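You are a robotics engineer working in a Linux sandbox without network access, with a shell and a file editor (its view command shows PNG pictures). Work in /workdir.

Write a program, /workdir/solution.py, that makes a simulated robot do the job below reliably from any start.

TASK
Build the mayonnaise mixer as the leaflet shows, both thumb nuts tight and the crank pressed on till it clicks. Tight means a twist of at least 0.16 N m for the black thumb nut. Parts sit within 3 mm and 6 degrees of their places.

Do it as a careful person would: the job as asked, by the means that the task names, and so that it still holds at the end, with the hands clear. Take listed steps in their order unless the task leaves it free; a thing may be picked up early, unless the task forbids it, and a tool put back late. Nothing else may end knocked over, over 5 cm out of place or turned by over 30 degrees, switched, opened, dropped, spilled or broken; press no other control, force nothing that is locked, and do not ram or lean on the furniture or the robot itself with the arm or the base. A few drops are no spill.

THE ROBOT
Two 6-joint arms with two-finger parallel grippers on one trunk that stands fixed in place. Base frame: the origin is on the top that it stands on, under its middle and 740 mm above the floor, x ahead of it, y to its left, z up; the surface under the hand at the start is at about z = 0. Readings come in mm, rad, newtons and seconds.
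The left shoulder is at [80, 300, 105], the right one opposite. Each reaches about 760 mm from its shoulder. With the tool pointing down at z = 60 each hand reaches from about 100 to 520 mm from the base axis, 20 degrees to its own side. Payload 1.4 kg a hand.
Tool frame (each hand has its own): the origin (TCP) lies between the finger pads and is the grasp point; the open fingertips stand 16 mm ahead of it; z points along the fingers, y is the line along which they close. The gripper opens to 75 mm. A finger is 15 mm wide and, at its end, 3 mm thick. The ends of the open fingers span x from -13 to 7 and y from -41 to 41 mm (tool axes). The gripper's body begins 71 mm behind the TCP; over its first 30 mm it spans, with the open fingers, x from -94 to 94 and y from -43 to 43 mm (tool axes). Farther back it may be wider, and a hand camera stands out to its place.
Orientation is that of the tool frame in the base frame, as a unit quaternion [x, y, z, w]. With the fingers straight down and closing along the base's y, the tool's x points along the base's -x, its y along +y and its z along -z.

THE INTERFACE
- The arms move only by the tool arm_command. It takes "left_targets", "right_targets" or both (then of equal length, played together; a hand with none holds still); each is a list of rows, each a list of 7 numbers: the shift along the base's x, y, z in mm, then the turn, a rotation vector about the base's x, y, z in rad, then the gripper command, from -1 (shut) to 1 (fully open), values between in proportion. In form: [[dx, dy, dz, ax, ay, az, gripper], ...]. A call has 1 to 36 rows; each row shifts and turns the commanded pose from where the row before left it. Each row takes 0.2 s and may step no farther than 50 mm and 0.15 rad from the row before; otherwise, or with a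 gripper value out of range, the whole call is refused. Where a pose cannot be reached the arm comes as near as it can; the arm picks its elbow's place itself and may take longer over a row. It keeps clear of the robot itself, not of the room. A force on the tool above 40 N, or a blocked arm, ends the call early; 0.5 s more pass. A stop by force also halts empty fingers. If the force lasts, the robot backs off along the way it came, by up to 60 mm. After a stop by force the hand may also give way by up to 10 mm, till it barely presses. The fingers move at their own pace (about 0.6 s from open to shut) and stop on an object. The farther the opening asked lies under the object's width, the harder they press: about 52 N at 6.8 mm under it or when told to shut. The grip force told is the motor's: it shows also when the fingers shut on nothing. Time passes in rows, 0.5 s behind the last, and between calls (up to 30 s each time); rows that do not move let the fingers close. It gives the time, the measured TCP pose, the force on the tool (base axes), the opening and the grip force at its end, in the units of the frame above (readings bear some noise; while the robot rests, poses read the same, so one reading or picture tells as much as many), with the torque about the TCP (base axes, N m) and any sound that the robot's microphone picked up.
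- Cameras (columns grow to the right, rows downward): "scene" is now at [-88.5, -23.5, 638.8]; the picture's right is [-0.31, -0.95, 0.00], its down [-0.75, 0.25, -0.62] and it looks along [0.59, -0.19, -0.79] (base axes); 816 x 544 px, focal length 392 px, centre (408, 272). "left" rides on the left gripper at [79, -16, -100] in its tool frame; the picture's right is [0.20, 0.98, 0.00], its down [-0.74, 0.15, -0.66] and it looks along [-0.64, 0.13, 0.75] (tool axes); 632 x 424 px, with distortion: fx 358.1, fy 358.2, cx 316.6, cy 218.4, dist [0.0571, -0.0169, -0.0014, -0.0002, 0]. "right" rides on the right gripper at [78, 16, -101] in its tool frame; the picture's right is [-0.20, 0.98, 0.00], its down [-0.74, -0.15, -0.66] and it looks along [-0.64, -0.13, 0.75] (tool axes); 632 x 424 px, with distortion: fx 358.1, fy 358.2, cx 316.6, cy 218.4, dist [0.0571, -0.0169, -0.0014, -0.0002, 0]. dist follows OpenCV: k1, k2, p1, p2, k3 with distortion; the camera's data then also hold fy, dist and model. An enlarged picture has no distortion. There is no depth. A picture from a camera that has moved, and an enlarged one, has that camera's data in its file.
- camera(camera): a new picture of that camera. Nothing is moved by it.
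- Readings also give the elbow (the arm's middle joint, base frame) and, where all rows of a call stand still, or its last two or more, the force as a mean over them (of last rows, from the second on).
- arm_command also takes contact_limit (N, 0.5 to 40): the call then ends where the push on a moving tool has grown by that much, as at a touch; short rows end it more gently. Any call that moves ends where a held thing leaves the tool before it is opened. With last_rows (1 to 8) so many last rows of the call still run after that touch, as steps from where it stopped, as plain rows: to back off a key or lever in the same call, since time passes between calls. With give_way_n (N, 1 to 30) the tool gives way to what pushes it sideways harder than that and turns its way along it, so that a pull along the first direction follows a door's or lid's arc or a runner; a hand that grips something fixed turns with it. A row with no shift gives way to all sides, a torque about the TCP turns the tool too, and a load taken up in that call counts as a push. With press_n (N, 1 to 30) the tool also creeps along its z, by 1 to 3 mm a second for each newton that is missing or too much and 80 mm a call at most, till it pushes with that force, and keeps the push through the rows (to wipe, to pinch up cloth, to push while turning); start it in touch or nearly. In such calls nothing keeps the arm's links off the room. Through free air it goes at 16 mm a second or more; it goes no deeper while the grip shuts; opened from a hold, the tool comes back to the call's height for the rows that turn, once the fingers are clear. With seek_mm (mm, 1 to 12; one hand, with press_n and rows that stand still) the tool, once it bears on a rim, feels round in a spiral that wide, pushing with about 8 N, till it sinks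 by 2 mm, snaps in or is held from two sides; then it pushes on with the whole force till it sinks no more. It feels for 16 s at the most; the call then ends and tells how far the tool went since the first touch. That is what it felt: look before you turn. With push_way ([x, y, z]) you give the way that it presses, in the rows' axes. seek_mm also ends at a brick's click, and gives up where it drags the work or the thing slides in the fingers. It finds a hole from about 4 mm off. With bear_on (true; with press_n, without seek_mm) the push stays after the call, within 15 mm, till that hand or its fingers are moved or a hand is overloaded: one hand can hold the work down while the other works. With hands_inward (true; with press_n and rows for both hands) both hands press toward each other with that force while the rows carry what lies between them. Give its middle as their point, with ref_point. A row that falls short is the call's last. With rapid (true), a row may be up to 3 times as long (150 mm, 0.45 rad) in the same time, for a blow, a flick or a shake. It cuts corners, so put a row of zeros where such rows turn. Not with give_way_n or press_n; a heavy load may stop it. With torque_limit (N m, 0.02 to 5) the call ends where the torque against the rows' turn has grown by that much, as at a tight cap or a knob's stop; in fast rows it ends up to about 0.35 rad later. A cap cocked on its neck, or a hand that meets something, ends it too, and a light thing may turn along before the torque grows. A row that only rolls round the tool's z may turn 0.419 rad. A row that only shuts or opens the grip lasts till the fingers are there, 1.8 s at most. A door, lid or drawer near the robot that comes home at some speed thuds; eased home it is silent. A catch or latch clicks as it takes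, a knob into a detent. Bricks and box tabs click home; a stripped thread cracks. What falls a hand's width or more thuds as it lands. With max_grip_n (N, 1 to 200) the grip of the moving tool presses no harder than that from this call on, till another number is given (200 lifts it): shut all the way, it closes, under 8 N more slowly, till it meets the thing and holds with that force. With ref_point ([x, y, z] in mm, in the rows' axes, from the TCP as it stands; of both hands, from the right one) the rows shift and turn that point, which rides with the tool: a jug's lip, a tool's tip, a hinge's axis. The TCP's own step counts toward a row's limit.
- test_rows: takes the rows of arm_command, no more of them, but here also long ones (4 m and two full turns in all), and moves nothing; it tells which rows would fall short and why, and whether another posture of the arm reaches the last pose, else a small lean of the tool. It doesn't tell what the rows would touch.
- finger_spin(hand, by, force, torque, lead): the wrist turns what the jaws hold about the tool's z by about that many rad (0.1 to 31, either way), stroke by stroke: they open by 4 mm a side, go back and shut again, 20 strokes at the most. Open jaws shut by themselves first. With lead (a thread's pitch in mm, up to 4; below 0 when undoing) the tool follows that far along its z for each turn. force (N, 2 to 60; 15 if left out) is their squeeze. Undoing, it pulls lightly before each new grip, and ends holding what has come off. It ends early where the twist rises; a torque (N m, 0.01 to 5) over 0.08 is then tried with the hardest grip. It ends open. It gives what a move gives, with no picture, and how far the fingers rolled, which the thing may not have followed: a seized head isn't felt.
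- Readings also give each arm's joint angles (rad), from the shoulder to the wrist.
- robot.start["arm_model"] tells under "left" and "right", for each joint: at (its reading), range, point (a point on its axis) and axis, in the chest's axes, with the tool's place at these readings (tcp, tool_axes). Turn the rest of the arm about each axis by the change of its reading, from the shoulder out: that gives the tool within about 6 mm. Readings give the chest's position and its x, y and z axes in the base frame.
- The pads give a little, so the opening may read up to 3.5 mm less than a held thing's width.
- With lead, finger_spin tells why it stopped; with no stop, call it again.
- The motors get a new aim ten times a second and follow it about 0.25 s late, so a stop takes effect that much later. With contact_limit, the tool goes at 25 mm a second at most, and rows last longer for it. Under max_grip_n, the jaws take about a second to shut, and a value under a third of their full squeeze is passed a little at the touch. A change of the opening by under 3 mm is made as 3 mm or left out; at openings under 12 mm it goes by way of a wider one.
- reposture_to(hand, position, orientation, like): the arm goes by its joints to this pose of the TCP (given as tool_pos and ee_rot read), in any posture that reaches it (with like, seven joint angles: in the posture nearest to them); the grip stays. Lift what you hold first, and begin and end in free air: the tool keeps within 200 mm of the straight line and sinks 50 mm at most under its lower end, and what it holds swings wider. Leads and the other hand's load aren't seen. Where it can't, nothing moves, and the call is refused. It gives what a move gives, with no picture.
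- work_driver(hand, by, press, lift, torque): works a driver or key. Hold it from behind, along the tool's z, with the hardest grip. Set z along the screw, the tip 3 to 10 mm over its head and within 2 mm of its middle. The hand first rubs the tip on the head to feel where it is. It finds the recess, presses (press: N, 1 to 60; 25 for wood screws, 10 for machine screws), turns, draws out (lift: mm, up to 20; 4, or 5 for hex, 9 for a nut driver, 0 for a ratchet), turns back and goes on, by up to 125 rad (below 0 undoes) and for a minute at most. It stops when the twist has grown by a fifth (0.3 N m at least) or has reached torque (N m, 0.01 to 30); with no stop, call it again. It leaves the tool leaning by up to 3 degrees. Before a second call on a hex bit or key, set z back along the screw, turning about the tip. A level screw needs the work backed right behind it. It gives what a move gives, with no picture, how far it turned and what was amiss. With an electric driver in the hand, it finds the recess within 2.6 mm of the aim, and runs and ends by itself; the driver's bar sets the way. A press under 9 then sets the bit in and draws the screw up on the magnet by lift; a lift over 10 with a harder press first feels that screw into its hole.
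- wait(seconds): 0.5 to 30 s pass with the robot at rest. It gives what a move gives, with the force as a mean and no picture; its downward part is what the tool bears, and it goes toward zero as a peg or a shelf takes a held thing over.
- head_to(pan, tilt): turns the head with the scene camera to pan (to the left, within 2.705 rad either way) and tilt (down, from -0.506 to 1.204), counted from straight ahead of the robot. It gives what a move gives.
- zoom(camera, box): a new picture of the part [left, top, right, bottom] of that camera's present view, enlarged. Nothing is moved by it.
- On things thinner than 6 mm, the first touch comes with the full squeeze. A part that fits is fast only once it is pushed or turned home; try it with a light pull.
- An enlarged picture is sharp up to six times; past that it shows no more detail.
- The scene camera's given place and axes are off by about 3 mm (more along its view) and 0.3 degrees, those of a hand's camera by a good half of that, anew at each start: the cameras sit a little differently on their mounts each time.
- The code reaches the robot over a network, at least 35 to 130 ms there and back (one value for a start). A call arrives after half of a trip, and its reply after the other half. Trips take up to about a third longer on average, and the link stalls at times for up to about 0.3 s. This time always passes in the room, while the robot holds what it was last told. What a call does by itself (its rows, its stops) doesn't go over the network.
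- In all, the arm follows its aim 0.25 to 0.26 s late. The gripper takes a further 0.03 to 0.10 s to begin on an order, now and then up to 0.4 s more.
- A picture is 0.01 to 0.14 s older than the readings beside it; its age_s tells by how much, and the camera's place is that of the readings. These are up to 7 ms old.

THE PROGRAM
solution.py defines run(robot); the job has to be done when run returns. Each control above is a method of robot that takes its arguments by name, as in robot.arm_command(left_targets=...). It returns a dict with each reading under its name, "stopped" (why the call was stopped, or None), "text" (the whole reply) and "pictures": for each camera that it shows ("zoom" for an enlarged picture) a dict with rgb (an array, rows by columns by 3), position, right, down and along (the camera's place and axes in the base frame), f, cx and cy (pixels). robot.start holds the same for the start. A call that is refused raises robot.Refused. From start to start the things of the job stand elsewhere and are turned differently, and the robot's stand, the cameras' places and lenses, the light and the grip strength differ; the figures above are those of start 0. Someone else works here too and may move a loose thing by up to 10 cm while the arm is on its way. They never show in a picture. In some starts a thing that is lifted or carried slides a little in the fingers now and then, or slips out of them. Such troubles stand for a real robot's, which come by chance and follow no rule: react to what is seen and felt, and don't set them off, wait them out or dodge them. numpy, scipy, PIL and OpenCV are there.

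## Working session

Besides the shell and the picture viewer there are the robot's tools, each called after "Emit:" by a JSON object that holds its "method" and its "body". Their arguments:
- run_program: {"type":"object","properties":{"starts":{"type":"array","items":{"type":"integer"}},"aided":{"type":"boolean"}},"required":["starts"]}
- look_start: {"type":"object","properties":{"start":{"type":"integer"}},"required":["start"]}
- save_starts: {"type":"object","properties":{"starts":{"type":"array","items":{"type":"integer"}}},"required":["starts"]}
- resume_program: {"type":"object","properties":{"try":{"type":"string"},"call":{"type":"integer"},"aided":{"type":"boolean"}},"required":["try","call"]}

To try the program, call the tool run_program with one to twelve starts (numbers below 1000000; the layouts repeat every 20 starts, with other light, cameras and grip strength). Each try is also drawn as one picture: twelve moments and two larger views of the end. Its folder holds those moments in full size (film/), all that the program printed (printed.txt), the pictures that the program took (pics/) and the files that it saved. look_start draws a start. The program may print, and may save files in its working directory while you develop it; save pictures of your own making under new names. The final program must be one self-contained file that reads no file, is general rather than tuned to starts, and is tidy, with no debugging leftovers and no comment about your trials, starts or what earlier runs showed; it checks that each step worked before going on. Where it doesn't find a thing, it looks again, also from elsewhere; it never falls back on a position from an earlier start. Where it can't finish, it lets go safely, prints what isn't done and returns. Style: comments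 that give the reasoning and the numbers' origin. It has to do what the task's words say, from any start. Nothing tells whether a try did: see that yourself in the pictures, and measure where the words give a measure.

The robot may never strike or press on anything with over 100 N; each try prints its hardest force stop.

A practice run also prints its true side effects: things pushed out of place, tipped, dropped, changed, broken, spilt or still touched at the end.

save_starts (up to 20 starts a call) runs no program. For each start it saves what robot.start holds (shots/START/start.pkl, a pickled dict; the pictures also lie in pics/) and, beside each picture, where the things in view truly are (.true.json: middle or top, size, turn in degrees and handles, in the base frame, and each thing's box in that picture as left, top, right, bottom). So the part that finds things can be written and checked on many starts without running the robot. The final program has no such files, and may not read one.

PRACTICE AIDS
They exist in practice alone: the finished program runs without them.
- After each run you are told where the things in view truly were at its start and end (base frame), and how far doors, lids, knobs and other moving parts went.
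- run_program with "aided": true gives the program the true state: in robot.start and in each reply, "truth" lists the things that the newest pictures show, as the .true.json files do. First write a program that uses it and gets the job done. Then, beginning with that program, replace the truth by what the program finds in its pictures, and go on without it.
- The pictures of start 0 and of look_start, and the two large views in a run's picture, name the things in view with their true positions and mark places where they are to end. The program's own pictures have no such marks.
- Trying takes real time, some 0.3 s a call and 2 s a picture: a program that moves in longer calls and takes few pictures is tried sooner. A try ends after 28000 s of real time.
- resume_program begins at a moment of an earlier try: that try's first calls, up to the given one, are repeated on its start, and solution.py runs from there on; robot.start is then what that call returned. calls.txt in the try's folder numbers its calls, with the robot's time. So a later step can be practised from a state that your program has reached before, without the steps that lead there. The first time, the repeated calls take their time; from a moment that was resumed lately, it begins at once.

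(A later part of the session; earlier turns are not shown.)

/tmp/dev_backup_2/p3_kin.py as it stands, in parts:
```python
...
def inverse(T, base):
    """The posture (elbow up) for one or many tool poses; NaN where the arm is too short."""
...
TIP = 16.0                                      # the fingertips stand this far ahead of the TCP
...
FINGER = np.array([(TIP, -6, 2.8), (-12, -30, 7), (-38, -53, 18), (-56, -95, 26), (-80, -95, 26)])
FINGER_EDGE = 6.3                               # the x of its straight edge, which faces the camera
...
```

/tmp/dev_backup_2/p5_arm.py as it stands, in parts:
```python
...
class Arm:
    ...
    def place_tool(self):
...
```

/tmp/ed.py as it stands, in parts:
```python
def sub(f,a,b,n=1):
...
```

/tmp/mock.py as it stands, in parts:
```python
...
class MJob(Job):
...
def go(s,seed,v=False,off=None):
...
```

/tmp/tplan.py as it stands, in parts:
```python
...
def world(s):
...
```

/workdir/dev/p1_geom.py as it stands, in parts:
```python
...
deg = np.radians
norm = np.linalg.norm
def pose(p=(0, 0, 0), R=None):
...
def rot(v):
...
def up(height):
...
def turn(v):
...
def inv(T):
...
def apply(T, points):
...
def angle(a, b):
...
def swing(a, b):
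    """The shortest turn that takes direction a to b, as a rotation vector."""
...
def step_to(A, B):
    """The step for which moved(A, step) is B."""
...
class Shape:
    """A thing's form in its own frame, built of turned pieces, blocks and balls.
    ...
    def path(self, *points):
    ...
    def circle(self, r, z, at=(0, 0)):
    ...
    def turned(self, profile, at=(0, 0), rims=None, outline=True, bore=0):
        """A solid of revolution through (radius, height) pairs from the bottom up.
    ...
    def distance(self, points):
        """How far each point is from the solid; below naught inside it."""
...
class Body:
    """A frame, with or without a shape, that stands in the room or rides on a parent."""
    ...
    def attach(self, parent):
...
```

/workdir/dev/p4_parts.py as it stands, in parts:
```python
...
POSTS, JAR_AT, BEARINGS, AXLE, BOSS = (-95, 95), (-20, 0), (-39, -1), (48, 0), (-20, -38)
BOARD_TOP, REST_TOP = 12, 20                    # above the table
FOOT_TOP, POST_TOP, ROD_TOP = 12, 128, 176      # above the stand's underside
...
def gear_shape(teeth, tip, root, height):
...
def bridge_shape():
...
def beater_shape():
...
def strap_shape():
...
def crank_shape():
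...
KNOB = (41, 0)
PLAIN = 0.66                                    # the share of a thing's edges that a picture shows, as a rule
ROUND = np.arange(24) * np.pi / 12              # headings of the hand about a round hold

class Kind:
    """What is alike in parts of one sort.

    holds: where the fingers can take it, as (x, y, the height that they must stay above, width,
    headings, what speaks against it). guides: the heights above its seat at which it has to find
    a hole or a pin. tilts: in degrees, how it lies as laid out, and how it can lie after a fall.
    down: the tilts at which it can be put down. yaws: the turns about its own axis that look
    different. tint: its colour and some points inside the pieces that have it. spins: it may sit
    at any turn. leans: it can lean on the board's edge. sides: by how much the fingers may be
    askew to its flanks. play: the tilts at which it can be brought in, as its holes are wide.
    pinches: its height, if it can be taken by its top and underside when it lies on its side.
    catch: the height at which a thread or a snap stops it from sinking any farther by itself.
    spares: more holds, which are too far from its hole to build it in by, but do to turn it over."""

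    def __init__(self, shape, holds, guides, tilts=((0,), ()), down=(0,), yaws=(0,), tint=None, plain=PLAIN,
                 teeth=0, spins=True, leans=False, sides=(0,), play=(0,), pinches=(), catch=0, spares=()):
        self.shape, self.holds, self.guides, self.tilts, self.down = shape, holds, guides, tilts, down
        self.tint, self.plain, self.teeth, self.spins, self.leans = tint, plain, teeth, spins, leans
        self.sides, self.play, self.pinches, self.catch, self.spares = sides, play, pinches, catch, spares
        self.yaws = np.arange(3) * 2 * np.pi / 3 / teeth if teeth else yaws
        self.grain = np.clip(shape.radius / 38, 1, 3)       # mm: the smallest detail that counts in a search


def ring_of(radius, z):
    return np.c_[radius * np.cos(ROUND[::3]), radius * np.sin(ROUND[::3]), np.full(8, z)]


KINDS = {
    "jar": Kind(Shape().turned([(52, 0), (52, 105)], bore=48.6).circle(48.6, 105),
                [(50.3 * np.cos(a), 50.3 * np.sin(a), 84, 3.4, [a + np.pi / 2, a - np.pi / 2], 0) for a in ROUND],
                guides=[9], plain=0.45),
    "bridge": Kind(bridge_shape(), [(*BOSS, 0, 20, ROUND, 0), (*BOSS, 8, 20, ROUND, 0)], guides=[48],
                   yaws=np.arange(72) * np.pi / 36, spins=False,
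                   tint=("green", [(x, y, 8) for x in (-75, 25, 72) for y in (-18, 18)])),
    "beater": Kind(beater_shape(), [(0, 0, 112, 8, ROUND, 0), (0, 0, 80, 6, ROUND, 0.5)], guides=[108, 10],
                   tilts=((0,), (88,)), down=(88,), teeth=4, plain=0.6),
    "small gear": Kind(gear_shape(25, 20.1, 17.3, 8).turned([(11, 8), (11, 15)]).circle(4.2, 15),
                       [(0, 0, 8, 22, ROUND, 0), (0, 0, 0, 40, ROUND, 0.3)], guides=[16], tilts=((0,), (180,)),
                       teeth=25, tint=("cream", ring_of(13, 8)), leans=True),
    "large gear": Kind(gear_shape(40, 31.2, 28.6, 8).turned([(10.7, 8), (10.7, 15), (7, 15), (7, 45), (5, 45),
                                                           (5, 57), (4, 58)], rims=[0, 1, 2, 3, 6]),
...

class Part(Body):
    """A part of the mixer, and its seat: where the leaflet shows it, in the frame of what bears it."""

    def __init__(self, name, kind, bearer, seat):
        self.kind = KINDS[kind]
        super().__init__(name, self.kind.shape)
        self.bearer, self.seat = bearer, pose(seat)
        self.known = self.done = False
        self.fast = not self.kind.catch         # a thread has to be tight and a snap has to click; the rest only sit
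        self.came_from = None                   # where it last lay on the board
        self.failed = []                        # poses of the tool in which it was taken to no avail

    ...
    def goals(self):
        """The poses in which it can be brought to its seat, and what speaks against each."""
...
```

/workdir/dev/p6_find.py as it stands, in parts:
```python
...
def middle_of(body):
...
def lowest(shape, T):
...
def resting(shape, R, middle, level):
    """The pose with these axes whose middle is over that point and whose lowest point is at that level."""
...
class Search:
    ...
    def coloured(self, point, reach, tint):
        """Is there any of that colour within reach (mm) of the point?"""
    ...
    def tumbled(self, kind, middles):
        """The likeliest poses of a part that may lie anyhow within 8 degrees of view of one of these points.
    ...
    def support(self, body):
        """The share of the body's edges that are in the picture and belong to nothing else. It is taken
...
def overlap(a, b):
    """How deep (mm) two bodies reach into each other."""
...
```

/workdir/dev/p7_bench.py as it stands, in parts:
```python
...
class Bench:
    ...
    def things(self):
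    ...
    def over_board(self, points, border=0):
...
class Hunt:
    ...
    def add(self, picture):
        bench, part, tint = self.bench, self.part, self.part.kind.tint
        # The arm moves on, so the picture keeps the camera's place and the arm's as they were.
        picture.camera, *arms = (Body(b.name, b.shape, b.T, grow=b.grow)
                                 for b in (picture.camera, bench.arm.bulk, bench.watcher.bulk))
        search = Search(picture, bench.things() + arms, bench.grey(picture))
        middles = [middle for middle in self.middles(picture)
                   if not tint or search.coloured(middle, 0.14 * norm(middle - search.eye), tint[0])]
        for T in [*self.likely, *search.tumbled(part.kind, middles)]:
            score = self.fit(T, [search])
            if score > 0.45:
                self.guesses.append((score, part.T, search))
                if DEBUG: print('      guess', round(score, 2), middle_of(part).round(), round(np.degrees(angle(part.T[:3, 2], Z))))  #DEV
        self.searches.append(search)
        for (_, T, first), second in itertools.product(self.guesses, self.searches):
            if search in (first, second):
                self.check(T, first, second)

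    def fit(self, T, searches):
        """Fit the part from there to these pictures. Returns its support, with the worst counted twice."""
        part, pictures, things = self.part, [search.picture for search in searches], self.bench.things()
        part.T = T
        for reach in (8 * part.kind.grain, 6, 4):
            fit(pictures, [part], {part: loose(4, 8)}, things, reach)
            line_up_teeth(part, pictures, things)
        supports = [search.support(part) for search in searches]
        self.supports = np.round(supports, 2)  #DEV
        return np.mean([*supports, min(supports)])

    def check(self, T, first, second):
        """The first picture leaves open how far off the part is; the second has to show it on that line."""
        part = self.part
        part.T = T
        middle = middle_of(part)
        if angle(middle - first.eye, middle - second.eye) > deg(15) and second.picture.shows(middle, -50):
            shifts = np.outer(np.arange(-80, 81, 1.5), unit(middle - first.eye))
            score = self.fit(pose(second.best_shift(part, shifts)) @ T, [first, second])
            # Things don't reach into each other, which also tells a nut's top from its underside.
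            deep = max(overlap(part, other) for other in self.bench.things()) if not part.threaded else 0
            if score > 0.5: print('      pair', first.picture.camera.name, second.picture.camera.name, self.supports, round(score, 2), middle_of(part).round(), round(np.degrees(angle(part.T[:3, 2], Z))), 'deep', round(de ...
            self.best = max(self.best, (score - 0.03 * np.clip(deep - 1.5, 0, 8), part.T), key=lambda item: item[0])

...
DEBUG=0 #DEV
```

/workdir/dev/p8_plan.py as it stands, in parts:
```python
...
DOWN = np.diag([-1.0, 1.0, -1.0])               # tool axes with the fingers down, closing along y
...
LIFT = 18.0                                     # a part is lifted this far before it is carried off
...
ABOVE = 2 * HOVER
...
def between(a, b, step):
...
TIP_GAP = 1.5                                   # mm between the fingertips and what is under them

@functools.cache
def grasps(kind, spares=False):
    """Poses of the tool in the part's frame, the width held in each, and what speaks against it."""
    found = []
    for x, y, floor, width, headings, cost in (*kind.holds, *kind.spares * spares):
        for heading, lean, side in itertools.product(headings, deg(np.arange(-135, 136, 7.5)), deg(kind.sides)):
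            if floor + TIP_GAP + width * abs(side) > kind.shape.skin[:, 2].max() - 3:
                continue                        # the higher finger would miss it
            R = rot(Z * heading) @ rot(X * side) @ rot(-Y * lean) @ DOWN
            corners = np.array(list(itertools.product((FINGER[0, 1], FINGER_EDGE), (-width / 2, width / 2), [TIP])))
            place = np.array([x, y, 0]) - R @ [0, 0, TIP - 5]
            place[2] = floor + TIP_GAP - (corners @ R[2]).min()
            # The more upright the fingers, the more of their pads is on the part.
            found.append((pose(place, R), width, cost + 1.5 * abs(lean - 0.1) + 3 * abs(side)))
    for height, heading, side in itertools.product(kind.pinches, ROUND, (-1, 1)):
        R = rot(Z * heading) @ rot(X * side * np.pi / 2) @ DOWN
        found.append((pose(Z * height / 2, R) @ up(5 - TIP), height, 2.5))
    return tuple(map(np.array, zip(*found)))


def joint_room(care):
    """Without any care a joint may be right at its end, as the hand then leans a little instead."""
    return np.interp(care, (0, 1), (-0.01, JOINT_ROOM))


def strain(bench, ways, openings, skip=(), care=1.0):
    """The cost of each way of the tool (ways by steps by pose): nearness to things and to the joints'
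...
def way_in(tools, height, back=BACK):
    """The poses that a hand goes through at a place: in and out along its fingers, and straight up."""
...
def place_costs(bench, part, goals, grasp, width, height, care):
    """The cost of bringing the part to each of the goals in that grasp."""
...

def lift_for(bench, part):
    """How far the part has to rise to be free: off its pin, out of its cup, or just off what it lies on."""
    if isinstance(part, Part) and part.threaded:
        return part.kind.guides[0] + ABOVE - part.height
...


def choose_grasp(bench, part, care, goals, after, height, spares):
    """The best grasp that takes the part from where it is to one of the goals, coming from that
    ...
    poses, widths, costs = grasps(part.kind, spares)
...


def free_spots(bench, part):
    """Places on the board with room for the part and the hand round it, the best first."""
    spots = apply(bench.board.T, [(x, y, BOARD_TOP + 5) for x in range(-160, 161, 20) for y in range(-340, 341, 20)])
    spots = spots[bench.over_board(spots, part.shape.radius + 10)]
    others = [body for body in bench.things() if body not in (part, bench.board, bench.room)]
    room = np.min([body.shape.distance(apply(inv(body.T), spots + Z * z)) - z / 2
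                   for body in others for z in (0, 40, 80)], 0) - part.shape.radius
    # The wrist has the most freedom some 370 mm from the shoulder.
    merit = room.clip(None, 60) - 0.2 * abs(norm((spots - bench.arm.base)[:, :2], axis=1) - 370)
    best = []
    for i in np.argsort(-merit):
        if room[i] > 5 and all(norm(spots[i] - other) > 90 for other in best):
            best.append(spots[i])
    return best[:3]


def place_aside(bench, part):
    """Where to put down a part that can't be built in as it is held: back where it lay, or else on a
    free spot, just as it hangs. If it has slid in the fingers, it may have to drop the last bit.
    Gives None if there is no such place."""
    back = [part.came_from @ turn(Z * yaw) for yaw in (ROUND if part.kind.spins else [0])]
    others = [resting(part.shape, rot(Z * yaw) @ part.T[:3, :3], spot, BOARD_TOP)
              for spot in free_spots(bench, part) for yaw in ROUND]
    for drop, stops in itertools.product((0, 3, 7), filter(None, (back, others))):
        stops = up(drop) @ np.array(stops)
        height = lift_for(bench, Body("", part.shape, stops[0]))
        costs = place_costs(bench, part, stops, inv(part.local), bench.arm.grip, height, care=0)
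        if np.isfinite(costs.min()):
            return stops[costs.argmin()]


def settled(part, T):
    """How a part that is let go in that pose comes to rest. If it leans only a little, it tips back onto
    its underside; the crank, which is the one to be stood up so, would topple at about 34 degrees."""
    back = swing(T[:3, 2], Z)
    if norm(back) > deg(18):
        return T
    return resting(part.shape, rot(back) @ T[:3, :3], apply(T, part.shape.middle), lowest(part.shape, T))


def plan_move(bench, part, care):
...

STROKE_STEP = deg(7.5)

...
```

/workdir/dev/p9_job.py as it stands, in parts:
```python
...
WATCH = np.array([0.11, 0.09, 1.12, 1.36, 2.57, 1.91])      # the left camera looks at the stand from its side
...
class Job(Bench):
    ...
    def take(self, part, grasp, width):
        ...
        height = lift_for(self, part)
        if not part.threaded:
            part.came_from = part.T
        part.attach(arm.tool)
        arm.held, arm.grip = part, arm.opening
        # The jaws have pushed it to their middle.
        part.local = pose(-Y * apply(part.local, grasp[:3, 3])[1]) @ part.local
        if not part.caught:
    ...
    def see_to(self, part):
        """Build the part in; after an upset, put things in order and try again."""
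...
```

```bash
cd /tmp; cat > /tmp/e3.py <<'E'
from ed import *
# hunt: check old guesses first
between('p7_bench.py','''        middles = [middle for middle in self.middles(picture)''','''    def fit(self, T, searches):''','''        for _, T, first in self.guesses:
            self.check(T, first, search)
        middles = [middle for middle in self.middles(picture)
                   if not tint or search.coloured(middle, 0.14 * norm(middle - search.eye), tint[0])]
        for T in [*self.likely, *search.tumbled(part.kind, middles)] if self.best[0] < 0.9 else []:
            score = self.fit(T, [search])
            if score > 0.45:
                self.guesses.append((score, part.T, search))
                if DEBUG: print('      guess', round(score, 2), middle_of(part).round(), round(np.degrees(angle(part.T[:3, 2], Z))))  #DEV
                for second in self.searches:
                    self.check(self.guesses[-1][1], search, second)
        self.searches.append(search)

''')
sub('p7_bench.py','''        supports = [search.support(part) for search in searches]
''','''        if part.kind.flipped is not None and part.T[2, 2] < 0:
            part.T = part.T @ part.kind.flipped
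        supports = [search.support(part) for search in searches]
''')
sub('p7_bench.py','''            # Things don't reach into each other, which also tells a nut's top from its underside.
''','''            # Things neither float nor reach into each other, which also tells a nut's top from its underside.
''')
sub('p7_bench.py','''np.clip(deep - 1.5, 0, 8)''','''np.clip(abs(deep) - 1.5, 0, 6)''')

between('p4_parts.py','''class Kind:''','''class Part(Body):''','''class Kind:
    """What is alike in parts of one sort.

    holds: where the fingers can take it to build it in, as (x, y, the height that they must stay above,
    width, headings, what speaks against it). spares: holds from any side that only serve to move it or turn
    it over, as (point, width, ways of closing). guides: the heights above its seat at which it has to find
    a hole or a pin. tilts: in degrees, how it lies as laid out, and how it mostly lies if it has toppled.
    down: the tilts at which it can be let go on the board. yaws: the turns about its own axis that look
    different. tint: its colour and some points inside the pieces that have it. spins: it may sit
    at any turn. leans: it can lean on the board's edge. sides: by how much the fingers may be
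    askew to its flanks. play: the tilts at which it can be brought in, as its holes are wide.
    catch: the height at which a thread or a snap stops it from sinking any farther by itself.
    flipped: the pose, upside down, in which it is just the same."""

    def __init__(self, shape, holds, guides, spares=(), tilts=((0,), ()), down=(0,), yaws=(0,), tint=None,
                 plain=PLAIN, teeth=0, spins=True, leans=False, sides=(0,), play=(0,), catch=0, flipped=None):
        self.shape, self.holds, self.guides, self.tilts, self.down = shape, holds, guides, tilts, down
        self.tint, self.plain, self.teeth, self.spins, self.leans = tint, plain, teeth, spins, leans
        self.sides, self.play, self.catch, self.spares, self.flipped = sides, play, catch, spares, flipped
        self.yaws = np.arange(3) * 2 * np.pi / 3 / teeth if teeth else yaws
        self.grain = np.clip(shape.radius / 38, 1, 3)       # mm: the smallest detail that counts in a search


def ring_of(radius, z, count=8):
    around = np.arange(count) * 2 * np.pi / count
    return np.c_[radius * np.cos(around), radius * np.sin(around), np.full(count, z)]


ACROSS, FLANKS, FACES = ring_of(1, 0, 24), (Y, -Y), (Z, -Z)      # ways of closing the fingers on a spare hold

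KINDS = {
    "jar": Kind(Shape().turned([(52, 0), (52, 105)], bore=48.6).circle(48.6, 105),
                [(50.3 * np.cos(a), 50.3 * np.sin(a), 84, 3.4, [a + np.pi / 2, a - np.pi / 2], 0) for a in ROUND],
                guides=[9], down=(0, 20), plain=0.45),
    "bridge": Kind(bridge_shape(), [(*BOSS, 0, 20, ROUND, 0), (*BOSS, 8, 20, ROUND, 0)], guides=[48],
                   spares=[((*BOSS, 13), 20, ACROSS), *(((x, 0, 4), 52, FLANKS) for x in (-70, 20, 70)),
                           *(((x, y, 4), 8, FACES) for x in (-70, 20, 70) for y in (-16, 16))],
                   down=(0, 30, -30, -60, -130), yaws=np.arange(72) * np.pi / 36, spins=False,
                   tint=("green", [(x, y, 8) for x in (-75, 25, 72) for y in (-18, 18)])),
    "beater": Kind(beater_shape(), [(0, 0, 112, 8, ROUND, 0), (0, 0, 80, 6, ROUND, 0.5)], guides=[108, 10],
                   spares=[(Z * 105, 33, ACROSS)], tilts=((0,), (88,)), down=(88,), teeth=4, plain=0.6),
    "small gear": Kind(gear_shape(25, 20.1, 17.3, 8).turned([(11, 8), (11, 15)]).circle(4.2, 15),
                       [(0, 0, 8, 22, ROUND, 0), (0, 0, 0, 40, ROUND, 0.3)], guides=[16],
                       spares=[(Z * 4, 40, ACROSS), (Z * 7.5, 15, FACES)], down=(0, 30, 55, 88),
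                       teeth=25, tint=("cream", ring_of(13, 8)), leans=True),
    "large gear": Kind(gear_shape(40, 31.2, 28.6, 8).turned([(10.7, 8), (10.7, 15), (7, 15), (7, 45), (5, 45),
                                                           (5, 57), (4, 58)], rims=[0, 1, 2, 3, 6]),
                       [(0, 0, 26, 14, ROUND, 0)], guides=[12.5], spares=[(Z * 30, 14, ACROSS), (Z * 4, 62, ACROSS)],
                       tilts=((0,), (118,)), down=(0, 25, 50, 118),
                       teeth=40, tint=("brass", ring_of(22, 5)), plain=0.62),
    "strap": Kind(strap_shape(), [(x, 0, z, 28, [0, np.pi], abs(x) / 60 + z / 6 + 1)
                                  for x in (0, -10, 10, -20, 20) for z in (-6, -0.5)],
                  spares=[((x, 0, 4), *hold) for x in range(-90, 91, 30) for hold in ((28, FLANKS), (6, FACES))],
                  sides=(-15, -12, -9, 0, 9, 12, 15), play=(-8, -4, 0, 4, 8), guides=[41, 28, 20], down=(0, 45, -45),
                  yaws=np.arange(72) * np.pi / 36, spins=False, plain=0.74, flipped=up(6) @ turn(X * np.pi),
                  tint=("steel", [(x, 0, 6) for x in (-75, -40, -5, 25, 72)])),
    "nut": Kind(Shape().turned([(6.5, 0), (6.5, 4.5), (13.3, 4.5), (13.3, 16)]).circle(3.1, 16).circle(3.1, 0),
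                [(0, 0, 2, 26.6, ROUND, 0)], guides=[14], spares=[(Z * 10, 26.6, ACROSS), (Z * 8, 16, FACES)],
                catch=6, down=(0, 20, 90), tint=("black", ring_of(8, 10)), leans=True),
    "crank": Kind(crank_shape(), [(0, 0, 1, 23.4, ROUND, 0), (0, 0, 6, 23.4, ROUND, 0.1)], guides=[13], catch=7,
                  spares=[(Z * 8.5, 23.4, ACROSS), ((*KNOB, 25), 17.8, ACROSS), (Z * 8.5, 17, FACES)],
                  tilts=((89, -89), (0,)), down=(0, 15, -15, 89, -89), spins=False, yaws=np.arange(36) * np.pi / 18,
                  tint=("red", [(*KNOB, z) for z in (17, 22, 27, 32)]), plain=0.58),
    "funnel": Kind(Shape().turned([(4.5, 0), (4.5, 20), (9, 20), (9, 39), (24, 59), (24, 73)],
                                  rims=[0, 2, 4, 5]).circle(20.4, 73),
                   [(0, 0, 57, 48, ROUND, 0), (0, 0, 22, 18, ROUND, 0.3)], guides=[20],
                   spares=[(Z * 66, 48, ACROSS), (Z * 30, 18, ACROSS), (Z * 10, 9, ACROSS)],
                   tilts=((0,), (72, 180)), down=(72,)),
    "pin": Kind(Shape().turned([(3.5, 0), (3.5, 59), (6, 59), (7.9, 61), (7.9, 74), (6, 76)], rims=[3, 4, 5]),
                [(0, 0, 63, 16, ROUND, 0)], guides=[50], spares=[(Z * 68, 16, ACROSS), (Z * 30, 7, ACROSS)],
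                tilts=((0,), (86,)), down=(86,), plain=0.56, tint=("red", [(0, 0, z) for z in (64, 68, 72)])),
}


''')
between('p8_plan.py','''@functools.cache
def grasps''','''def joint_room''','''@functools.cache
def grasps(kind, spares=False):
    """Poses of the tool in the part's frame, the width held in each, and what speaks against it."""
    found = []
    for x, y, floor, width, headings, cost in kind.holds:
        for heading, lean, side in itertools.product(headings, deg(np.arange(-135, 136, 7.5)), deg(kind.sides)):
            if floor + TIP_GAP + width * abs(side) > kind.shape.skin[:, 2].max() - 3:
                continue                        # the higher finger would miss it
            R = rot(Z * heading) @ rot(X * side) @ rot(-Y * lean) @ DOWN
            corners = np.array(list(itertools.product((FINGER[0, 1], FINGER_EDGE), (-width / 2, width / 2), [TIP])))
            place = np.array([x, y, 0]) - R @ [0, 0, TIP - 5]
            place[2] = floor + TIP_GAP - (corners @ R[2]).min()
            # The more upright the fingers, the more of their pads is on the part.
            found.append((pose(place, R), width, cost + 1.5 * abs(lean - 0.1) + 3 * abs(side)))
    for point, width, ways in kind.spares if spares else ():
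        for way, roll, depth in itertools.product(ways, deg(np.arange(0, 360, 7.5)), (5, 1)):
            # The fingertips reach that deep past the point. The farther from its middle, the more the part twists.
            found.append((pose(point, rot(swing(Y, way)) @ rot(Y * roll)) @ up(depth - TIP), width,
                          3.3 - 0.2 * depth + norm(point - kind.shape.middle) / 40))
    return tuple(map(np.array, zip(*found)))


''')
between('p8_plan.py','''def lift_for''','''def choose_grasp''','''def up_on_stand(bench, body):
    return lowest(body.shape, body.T) > BOARD_TOP + 22 and \\
        (abs(apply(inv(bench.stand.T), middle_of(body))[:2]) < (130, 70)).all()


def lift_for(bench, part):
    """How far the part has to rise to be free: off its pin, off whatever it hangs on in the stand,
    out of its cup, or just off what it lies on."""
    if isinstance(part, Part) and part.threaded:
        return part.kind.guides[0] + ABOVE - part.height
    if up_on_stand(bench, part):
        return max(BOARD_TOP + ROD_TOP + ABOVE - lowest(part.shape, part.T), LIFT)
    return 50 if overlap(part, bench.rack) > -6 else LIFT


''')
between('p8_plan.py','''def free_spots''','''STROKE_STEP =''','''def free_spots(bench, part):
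    """Places on the board with room for the hand and the part, or a long one's middle; the best first."""
    spots = apply(bench.board.T, [(x, y, BOARD_TOP + 5) for x in range(-160, 161, 20) for y in range(-340, 341, 20)])
    radius = part.shape.radius if part.shape.radius < 100 else 30
    spots = spots[bench.over_board(spots, radius + 10)]
    others = [body for body in bench.things() if body not in (part, bench.board, bench.room)]
    room = np.min([body.shape.distance(apply(inv(body.T), spots + Z * z)) - z / 2
                   for body in others for z in (0, 40, 80)], 0) - radius
    # The wrist has the most freedom some 370 mm from the shoulder.
    merit = room.clip(None, 60) - 0.2 * abs(norm((spots - bench.arm.base)[:, :2], axis=1) - 370)
    best = []
    for i in np.argsort(-merit):
        if room[i] > 5 and all(norm(spots[i] - other) > 90 for other in best):
            best.append(spots[i])
    return best[:5]


def roomy(bench, part, stops):
    """Those of the stops at which all of the part is over the board and clear of other things."""
    others = [body for body in bench.things() if body not in (part, bench.board)]
    return [T for T in stops if bench.over_board(apply(T, part.shape.skin), -10).all()
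            and all(overlap(Body("", part.shape, T), other) < -5 for other in others)]


def place_aside(bench, part):
    """Where to put down a part that can't be built in as it is held: back where it lay, or else on a
    free spot, just as it hangs. If it has slid in the fingers, it may have to drop the last bit.
    Gives None if there is no such place."""
    back = [part.came_from @ turn(Z * yaw) for yaw in (ROUND if part.kind.spins else [0])]
    others = roomy(bench, part, [resting(part.shape, rot(Z * yaw) @ part.T[:3, :3], spot, BOARD_TOP)
                                 for spot in free_spots(bench, part) for yaw in ROUND])
    for drop, stops in itertools.product((0, 3, 7), filter(None, (back, others))):
        stops = up(drop) @ np.array(stops)
        height = lift_for(bench, Body("", part.shape, stops[0]))
        costs = place_costs(bench, part, stops, inv(part.local), bench.arm.grip, height, care=0)
        if np.isfinite(costs.min()):
            return stops[costs.argmin()]


def settled(part, T):
    """How a part that is let go in that pose comes to rest: it lies so, or tips back onto its underside.
    Each kind's tilts for this are well short of those at which it would topple the other way."""
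    back = swing(T[:3, 2], Z)
    if norm(back) > deg(65):
        return T
    skin = apply(T, part.shape.skin)
    edge = skin[skin[:, 2].argmin()]
    T = pose(edge) @ turn(back) @ pose(-edge) @ T
    return up(edge[2] - lowest(part.shape, T)) @ T


def plan_move(bench, part, care):
    """The next move of the part: (grasp, width, stop). Where no grasp serves both for taking it and
    for building it in, it is first put down at a stop on the board, turned another way; else stop is None.
    Gives None if there is no such move."""
    start, last = part.T, (*part.goals(), part.kind.guides[0] + ABOVE, False)
    plan = choose_grasp(bench, part, care, *last)
    if plan:
        return *plan[1:3], None
    for spot in free_spots(bench, part):
        stops = np.array(roomy(bench, part, [resting(part.shape, rot(Z * yaw) @ rot(X * deg(tilt)), spot, BOARD_TOP)
                                             for tilt in part.kind.down for yaw in ROUND[::2]]))
        costs, then = np.full(len(stops), np.inf), last
        for _ in range(2):
            for i in np.flatnonzero(np.isinf(costs)):
                part.T = settled(part, stops[i])
                # A part that has to tip over may not come to rest quite as planned.
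                costs[i] = (choose_grasp(bench, part, care, *then) or [np.inf])[0] + norm(step_to(stops[i], part.T)[3:])
            part.T = start
            then = stops[np.isfinite(costs)], costs[np.isfinite(costs)], LIFT, True
            if not len(then[0]):
                break
            plan = choose_grasp(bench, part, care, *then)
            if plan:
                return plan[1:]


''')
sub('p9_job.py','''        if not part.threaded:
            part.came_from = part.T
''','''        if not (part.threaded or up_on_stand(self, part)):
            part.came_from = part.T
''')
sub('p9_job.py','''apply(part.local, grasp[:3, 3])[1]) @ part.local''','''apply(part.local, grasp[:3, 3])[1]) @ part.local''')
E
python /tmp/e3.py; cat /tmp/tplan.py | head -40; cat /tmp/mock2.py
```

```text
import sys; sys.path.insert(0,'/workdir/dev')
from dbg import *
from p8_plan import *
import time,json,glob
class R: pass
NAMES={'mixer jar':'jar','wire beater':'beater','oil funnel':'funnel','drip pin':'pin','gear strap':'strap','black thumb nut':'nut','mixer bridge':'bridge','small gear':'small gear','large gear':'large gear','mixer crank':'crank'}
def world(s):
    r=R(); r.start=pickle.load(open(f'shots/{s}/start.pkl','rb')); b=Bench(r); dx=-50*(s==9)
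    b.board.T=pose((385+dx,-255,0)); b.stand.T=pose((305+dx,-255,12),rot(-Z*np.pi/2)); b.leaflet.T=pose((562+dx,-255,4),rot(Y*.509))
    b.fixtures=[b.stand,b.foot,b.board,b.rack,b.leaflet,b.rests,b.room]
    T={}
    for f in glob.glob(f'shots/{s}/pics/*.true.json'):
        for t in json.load(open(f))['things']:
            if t['name'] in NAMES: T[(t['name'],tuple(t['centre']))]=t
    for t in T.values():
        k=KINDS[NAMES[t['name']]]; p=[p for p in b.parts if p.kind is k and not p.known][0]; c=np.array(t['centre'])
        Rr=rot(Z*deg(t['yaw']))@rot(X*deg(t['tilt']))
        if p.name=='crank': Rr=rot(Z*deg(t['yaw']))@rot(X*deg(89))
        if k.leans and t['tilt']>3: Rr=rot(Z*(-np.pi/2 if c[1]>-590 else 0))@rot(X*deg(t['tilt']))
        if k is KINDS['beater'] and t['tilt']>3: Rr=rot(Z*deg(137))@rot(X*deg(88))
        lev=0 if (k.leans and t['tilt']>3) else (12 if t['tilt']>3 else t['foot_top_z'][0])
        p.T=resting(p.shape,Rr,c,lev); p.known=True
    b.watcher.read=np.array([.3,.3,1,1,1.57,0]); b.watcher.place_tool()
    return b
def seats(p): return p.goals()
def desc(T): z=T[:3,2]; return f"az{np.degrees(np.arctan2(z[1],z[0])):.0f} tilt{np.degrees(angle(z,-Z)):.0f}"
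if __name__=='__main__':
  for s in eval(sys.argv[1]):
    b=world(s); out=[]; t0=time.time()
    for p in b.parts:
        t=time.time(); r=choose_grasp(b,p,seats(p),p.kind.guides[0]+6) if p.known else None
        if len(sys.argv)>2: print(p.name,None if r is None else (round(r[0],2),r[2],'part',desc(r[1]),'pick',desc(p.T@r[1]),'place',desc(r[3]@r[1]),b.arm.inverse(r[3]@r[1]).round(2)),round(time.time()-t,1))
        out.append('--'+p.name if r is None else f'{r[0]:.1f}')
        p.T=p.bearer.T@p.seat; p.known=True
    print(s,' '.join(out),round(time.time()-t0))
"""crank only: mock2.py 'range(20)' seed"""
from mock import *
import mock
def build(s):
    for p in s.parts[:-3]: p.T=p.place; p.attach(p.bearer); p.done=True
    s.see_to(s.parts[-3])
    for p in s.parts: p.done=True
MJob.build=build
old=MJob.take
def take(s,part,grasp,width):
    q=s.arm.inverse(part.T@grasp); s.log.append('[%d %d t%d g%d room %.2f q3 %.1f]'%(*middle_of(part)[:2],np.degrees(angle(part.T[:3,2],Z)),grasp[0,3],s.arm.room(q),q[2])); old(s,part,grasp,width)
MJob.take=take
for s in eval(sys.argv[1]): go(s,int(sys.argv[2]))
```

```bash
cd /tmp; cat > /tmp/e4.py <<'E'
from ed import *
sub('p4_parts.py','''        self.came_from = None                   # where it last lay on the board''','''        self.came_from = []                     # where it has lain on the board, the latest last''')
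sub('p9_job.py','part.came_from = part.T','part.came_from.append(part.T)')
sub('p8_plan.py','''    back = [part.came_from @ turn(Z * yaw) for yaw in (ROUND if part.kind.spins else [0])]''','''    back = [T @ turn(Z * yaw) for T in part.came_from[-1:] for yaw in (ROUND if part.kind.spins else [0])]''')
E
python /tmp/e4.py; cat > /tmp/mock3.py <<'E'
"""fallen parts: mock3.py 'names' n seed"""
from mock import *
import mock
TILTS={'jar':[90],'bridge':[180,-130,0],'left beater':[88],'left small gear':[180,90,0],'large gear':[118,0],'strap':[0],'left thumb nut':[180,90,0],'crank':[89,-89,0,165],'funnel':[72,180],'drip pin':[86]}
p9_job.TRIES=2
def build(s):
    i=[p.name for p in s.parts].index(NAME); part=s.parts[i]; home=part.T
    for p in s.parts[:i]: p.T=p.place; p.attach(p.bearer); p.done=True
    rng=s.rng; tilt=TILTS[NAME][K%len(TILTS[NAME])]
    while True:
        c=(home[:3,3]+part.place[:3,3])/2+rng.normal(0,90,3); level=BOARD_TOP*s.over_board(c)
        part.T=resting(part.shape,rot(Z*(rng.uniform(0,7) if part.shape.radius<100 else rng.normal(-1.57,.3)+np.pi*rng.integers(2)))@rot(X*deg(tilt)),c,level)
        if all(overlap(part,o)<.5 for o in s.things() if o is not part) and 150<c[0]<560 and (level==0 or s.over_board(c,8)): break
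    part.came_from=[home]; s.log.append(f'{NAME} t{tilt} at {c[:2].round()}')
    try: s.see_to(part)
    finally: s.ok=part.done
    for p in s.parts: p.done=True
MJob.build=build
old=MJob.set_down
def set_down(s,part,stop):
    s.log.append('->[%d %d t%d]'%(*stop[:2,3],np.degrees(angle(stop[:3,2],Z)))); old(s,part,stop)
MJob.set_down=set_down
for NAME in [n for n in TILTS if any(k in n for k in sys.argv[1].split(','))]:
    for K in range(int(sys.argv[2])): go((K*7+int(sys.argv[3]))%20,int(sys.argv[3])+K)
E
cd /workdir; export OMP_NUM_THREADS=1; (timeout 560 python /tmp/mock3.py jar,bridge,beater,strap,pin 6 1 > /tmp/h/a.txt 2>&1 &  timeout 560 python /tmp/mock3.py gear,nut,funnel 6 1 > /tmp/h/b.txt 2>&1; wait); cat /tmp/h/a.txt /tmp/h/b.txt | sed -E 's/^[0-9]+ \[[^]]*\] //; s/sim [0-9]+ calls [0-9]+ pics [0-9]+ //' | cut -c1-230
```

```text
FAILED cpu 1 jar t90 at [461.  19.]; !jar: the jar can't be taken as it lies (['put_in', 'pick_up']); !jar: the jar can't be taken as it lies (['put_in', 'pick_up']); the jar can't be built in {}
FAILED cpu 0 jar t90 at [479.  24.]; !jar: the jar can't be taken as it lies (['put_in', 'pick_up']); !jar: the jar can't be taken as it lies (['put_in', 'pick_up']); the jar can't be built in {}
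FAILED cpu 0 jar t90 at [363. -96.]; !jar: the jar can't be taken as it lies (['put_in', 'pick_up']); !jar: the jar can't be taken as it lies (['put_in', 'pick_up']); the jar can't be built in {}
FAILED cpu 0 jar t90 at [416.  38.]; !jar: the jar can't be taken as it lies (['put_in', 'pick_up']); !jar: the jar can't be taken as it lies (['put_in', 'pick_up']); the jar can't be built in {}
FAILED cpu 1 jar t90 at [358.  19.]; !jar: the jar can't be taken as it lies (['put_in', 'pick_up']); !jar: the jar can't be taken as it lies (['put_in', 'pick_up']); the jar can't be built in {}
FAILED cpu 1 jar t90 at [404.  30.]; !jar: the jar can't be taken as it lies (['put_in', 'pick_up']); !jar: the jar can't be taken as it lies (['put_in', 'pick_up']); the jar can't be built in {}
FAILED cpu 37 bridge t180 at [ 474. -348.]; !bridge: the bridge can't be taken as it lies (['put_in', 'pick_up']); !bridge: the bridge can't be taken as it lies (['put_in', 'pick_up']); the bridge can't be built in {}
FAILED cpu 31 bridge t-130 at [ 474. -402.]; !bridge: the bridge can't be taken as it lies (['put_in', 'pick_up']); !bridge: the bridge can't be taken as it lies (['put_in', 'pick_up']); the bridge can't be built in {}
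OK cpu 2 bridge t0 at [ 458. -281.]; ->[496 -75 t0]; bridge x2 {}
FAILED cpu 30 bridge t180 at [ 461. -110.]; !bridge: the bridge can't be taken as it lies (['put_in', 'pick_up']); !bridge: the bridge can't be taken as it lies (['put_in', 'pick_up']); the bridge can't be built in {}
FAILED cpu 13 bridge t-130 at [ 413. -329.]; !bridge: there is no free way for the right arm (['put_in', 'pick_up', 'take']); !bridge: there is no free way for the right arm (['put_in', 'pick_up', 'take']); the bridge can't be bui
OK cpu 2 bridge t0 at [ 520. -232.]; ->[501 -75 t30]; bridge x2 {}
FAILED cpu 0 left beater t88 at [491. -10.]; !left beater: the left beater can't be taken as it lies (['put_in', 'pick_up']); !left beater: the left beater can't be taken as it lies (['put_in', 'pick_up']); the left beater can't b
FAILED cpu 0 left beater t88 at [466. -54.]; !left beater: the left beater can't be taken as it lies (['put_in', 'pick_up']); !left beater: the left beater can't be taken as it lies (['put_in', 'pick_up']); the left beater can't b
FAILED cpu 24 left beater t88 at [ 167. -289.]; !left beater: the left beater can't be taken as it lies (['put_in', 'pick_up']); !left beater: the left beater can't be taken as it lies (['put_in', 'pick_up']); the left beater can'
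OK cpu 1 left beater t88 at [362. -32.] {}
FAILED cpu 1 left beater t88 at [321. -29.]; !left beater: the left beater can't be taken as it lies (['put_in', 'pick_up']); !left beater: the left beater can't be taken as it lies (['put_in', 'pick_up']); the left beater can't b
FAILED cpu 13 left beater t88 at [ 362. -102.]; !left beater: there is no free way for the right arm (['put_in', 'pick_up', 'take']); !left beater: there is no free way for the right arm (['put_in', 'pick_up', 'take']); the left b
FAILED cpu 29 strap t0 at [ 519. -155.]; !strap: the strap can't be taken as it lies (['put_in', 'pick_up']); !strap: the strap can't be taken as it lies (['put_in', 'pick_up']); the strap can't be built in {}
FAILED cpu 27 strap t0 at [ 432. -402.]; !strap: the strap can't be taken as it lies (['put_in', 'pick_up']); !strap: the strap can't be taken as it lies (['put_in', 'pick_up']); the strap can't be built in {}
OK cpu 9 strap t0 at [ 482. -310.] {}
FAILED cpu 26 strap t0 at [ 459. -186.]; !strap: the strap can't be taken as it lies (['put_in', 'pick_up']); !strap: the strap can't be taken as it lies (['put_in', 'pick_up']); the strap can't be built in {}
FAILED cpu 23 strap t0 at [ 443. -202.]; !strap: the strap can't be taken as it lies (['put_in', 'pick_up']); !strap: the strap can't be taken as it lies (['put_in', 'pick_up']); the strap can't be built in {}
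FAILED cpu 17 strap t0 at [ 477. -232.]; !strap: the strap can't be taken as it lies (['put_in', 'pick_up']); !strap: the strap can't be taken as it lies (['put_in', 'pick_up']); the strap can't be built in {}
OK cpu 1 drip pin t86 at [ 344. -513.] {}
OK cpu 2 drip pin t86 at [ 450. -509.]; ->[363 -502 t86]; drip pin x2 {}
OK cpu 1 drip pin t86 at [ 253. -558.] {}
OK cpu 15 drip pin t86 at [ 412. -220.]; ->[363 -502 t86]; drip pin x2 {}
OK cpu 3 drip pin t86 at [ 351. -229.]; ->[296 -567 t86]; drip pin x2 {('drip pin', 'put_in', 'pick_up'): [-1.2, 45.0]}
OK cpu 3 drip pin t86 at [ 386. -531.]; ->[326 -567 t86]; drip pin x2 {}
FAILED cpu 364 left small gear t180 at [ 210. -229.]; !left small gear: the left small gear can't be taken as it lies (['put_in', 'pick_up']); !left small gear: the left small gear can't be taken as it lies (['put_in', 'pick_up'])
OK cpu 10 left small gear t90 at [ 384. -194.]; ->[418 -35 t55]; left small gear x2 {}
OK cpu 1 left small gear t0 at [ 196. -384.] {}
```

```bash
cat > /tmp/h/d1.py <<'E'
import sys; sys.path.insert(0,'/tmp')
from tplan import *
import os; os.chdir('/workdir')
from p9_job import WATCH
def setup(s,name,c,yaw,tilt,level=12):
    b=world(s); i=[p.name for p in b.parts].index(name); part=b.parts[i]
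    for p in b.parts[:i]: p.T=p.place; p.attach(p.bearer); p.done=True; p.known=True
    part.came_from=[part.T]; part.known=True
    b.watcher.read=WATCH; b.watcher.opening=3; b.watcher.place_tool()
    part.T=resting(part.shape,rot(Z*deg(yaw))@rot(X*deg(tilt)),np.array(c,float),level); return b,part
def picks(b,part,care=0.3):
    poses,widths,costs=grasps(part.kind,True); arm=b.arm
    ways=way_in(part.T@poses,lift_for(b,part)); ch=np.flatnonzero(ways[:,0,2,2]<.05); n0=len(ch)
    ch=ch[arm.room(arm.inverse(ways[ch])).min(1)>joint_room(care)]; n1=len(ch)
    ch=ch[np.isfinite(strain(b,ways[ch,:4],widths[ch]+10,care=care))]
    lean=np.degrees(np.arccos(-poses[ch,2,2])); print('  picks',len(poses),n0,n1,len(ch),'least lean in part',np.sort(lean)[:3].round(),'tool tilts to',np.degrees(np.arccos(-ways[ch,0,2,2])).max(initial=0).round())
    return ch
def stopsinfo(b,part,ch,care=.3):
    poses,widths,costs=grasps(part.kind,True); start=part.T; last=(*part.goals(),part.kind.guides[0]+ABOVE,False)
    ch=ch[np.argsort(-np.abs(0)+poses[ch,2,2])][:150:3]
    for spot in free_spots(b,part):
        out=[]
        for tilt in part.kind.down:
            st=roomy(b,part,[resting(part.shape,rot(Z*yaw)@rot(X*deg(tilt)),spot,12) for yaw in ROUND[::2]]); s=''
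            for T in st:
                reach=any(np.isfinite(place_costs(b,part,T[None],poses[i],widths[i],LIFT,care))[0] for i in ch)
                part.T=settled(part,T); ok=choose_grasp(b,part,care,*last) is not None; part.T=start
                s+='.rbX'[reach+2*ok]
            out.append(f'{tilt}:{s}')
        print('  spot',spot[:2].round(),' '.join(out))
if __name__=='__main__':
  for a in eval(sys.argv[1]):
    print(a); b,part=setup(*a); stopsinfo(b,part,picks(b,part))
E
cd /workdir; export OMP_NUM_THREADS=1; python /tmp/h/d1.py "[(1,'bridge',(474,-248),-90,180),(1,'bridge',(474,-248),90,180),(1,'bridge',(490,-248),-90,-130),(1,'left beater',(491,-10),0,88),(1,'left beater',(491,-10),180,88),(1,'strap',(480,-250),-90,0),(1,'jar',(460,20),0,90),(1,'jar',(460,20),-90,90),(1,'left small gear',(420,-120),0,180),(1,'left small gear',(210,-229),0,180,0),(1,'left thumb nut',(420,-120),0,180)]"
```

```text
(1, 'bridge', (474, -248), -90, 180)
  picks 5808 3324 663 105 least lean in part [135. 135. 142.] tool tilts to 45.0
  spot [ 505. -295.] 0:.b 30:.b -30:.b -60:.. -130:..
  spot [ 505. -195.] 0:.b 30:.b -30:.b -60:.. -130:.r
  spot [505.   5.] 0: 30: -30: -60: -130:
(1, 'bridge', (474, -248), 90, 180)
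  picks 5808 3324 737 87 least lean in part [128. 128. 135.] tool tilts to 53.0
  spot [ 505. -295.] 0:.b 30:.b -30:.b -60:.. -130:..
  spot [ 505. -195.] 0:.b 30:.b -30:.b -60:.. -130:..
  spot [505.   5.] 0: 30: -30: -60: -130:
(1, 'bridge', (490, -248), -90, -130)
  picks 5808 2756 665 23 least lean in part [135. 135. 135.] tool tilts to 27.0
  spot [ 505. -295.] 0:.b 30:.b -30:.b -60:.. -130:.r
  spot [ 505. -195.] 0:.b 30:.b -30:.b -60:.. -130:.r
  spot [505.   5.] 0: 30: -30: -60: -130:
(1, 'left beater', (491, -10), 0, 88)
  picks 4080 2324 778 49 least lean in part [37. 37. 38.] tool tilts to 60.0
(1, 'left beater', (491, -10), 180, 88)
  picks 4080 2324 456 16 least lean in part [ 90. 112. 120.] tool tilts to 56.0
(1, 'strap', (480, -250), -90, 0)
  picks 5648 4044 986 210 least lean in part [0. 0. 0.] tool tilts to 45.0
  spot [445. -35.] 0:rrrrrrrrrrrr 45:............ -45:............
  spot [505.  45.] 0: 45: -45:
  spot [ 485. -255.] 0:rr 45:.. -45:..
  spot [ 485. -355.] 0:rr 45:... -45:...
  spot [ 505. -155.] 0:rr 45:.. -45:..
(1, 'jar', (460, 20), 0, 90)
  picks 1776 992 353 7 least lean in part [0. 0. 8.] tool tilts to 90.0
(1, 'jar', (460, 20), -90, 90)
  picks 1776 992 290 0 least lean in part [] tool tilts to 0.0
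(1, 'left small gear', (420, -120), 0, 180)
  picks 4272 2064 577 145 least lean in part [135. 135. 135.] tool tilts to nan
  spot [425. -35.] 0:bbbbbbbbbbbb 30:bbbbbbbbbbbb 55:bbbbbbbbbbbb 88:bbbb.bbbbbb.
  spot [485.  45.] 0:bbbbbbbbbbbb 30:bbbbbbbbbbbb 55:bbbbbbbbbbbb 88:bbbb..bbbbbb
  spot [ 505. -295.] 0:bbbbbbbbbbbb 30:bbbbbbbbbbbb 55:bbbbbbbbbbbb 88:bbb.bbbbbbbb
  spot [ 505. -195.] 0:bbbbbbbbbbbb 30:bbbbbbbbbbbb 55:bbbbbbbbbbbb 88:bbb.bbXbbbbb
  spot [505. -95.] 0:bbbbbbbbbbbb 30:bbbbbbbbbbbb 55:bbbbbbbbbbbb 88:bbX..bXbbbbb
(1, 'left small gear', (210, -229), 0, 180, 0)
  picks 4272 2064 778 9 least lean in part [135. 135. 142.] tool tilts to 45.0
  spot [425. -35.] 0:bbbbbbbbbbbb 30:bbbbbbbbbbbb 55:bbbbbbbbbbbb 88:bbbb.bbbbbb.
  spot [485.  45.] 0:bbbbbbbbbbbb 30:bbbbbbbbbbbb 55:bbbbbbbbbbbb 88:bbbb..bbbbbb
  spot [ 505. -295.] 0:bbbbbbbbbbbb 30:bbbbbbbbbbbb 55:bbbbbbbbbbbb 88:bbb.bbbbbbbb
  spot [ 505. -195.] 0:bbbbbbbbbbbb 30:bbbbbbbbbbbb 55:bbbbbbbbbbbb 88:bbb.bbbbbbbb
  spot [505. -95.] 0:bbbbbbbbbbbb 30:bbbbbbbbbbbb 55:bbbbbbbbbbbb 88:bbb..bbbbbbb
(1, 'left thumb nut', (420, -120), 0, 180)
  picks 3384 1728 498 132 least lean in part [135. 135. 135.] tool tilts to nan
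  spot [425. -55.] 0:bbbbbbbbbbbb 20:bbbbbbbbbbbb 90:bbbb.bbbbbbb
  spot [425.  45.] 0:bbbbbbbbbbbb 20:bbbbbbbbbbbb 90:bbb...bbbbbb
  spot [ 485. -255.] 0:bbbbbbbbbbbb 20:bbbbbbbbbbbb 90:bbbbbbbbb.bb
  spot [ 265. -455.] 0:bbbbbbbbbbbb 20:bbbbbbbbbbbb 90:bXbXXX.bbbbb
  spot [ 265. -555.] 0:bbbbbbbbbbbb 20:bbbbbbbbbbbb 90:bXXXXXbbbbbb/tmp/h/d1.py:16: RuntimeWarning: invalid value encountered in arccos
  lean=np.degrees(np.arccos(-poses[ch,2,2])); print('  picks',len(poses),n0,n1,len(ch),'least lean in part',np.sort(lean)[:3].round(),'tool tilts to',np.degrees(np.arccos(-ways[ch,0,2,2])).max(initial=0).round())
```

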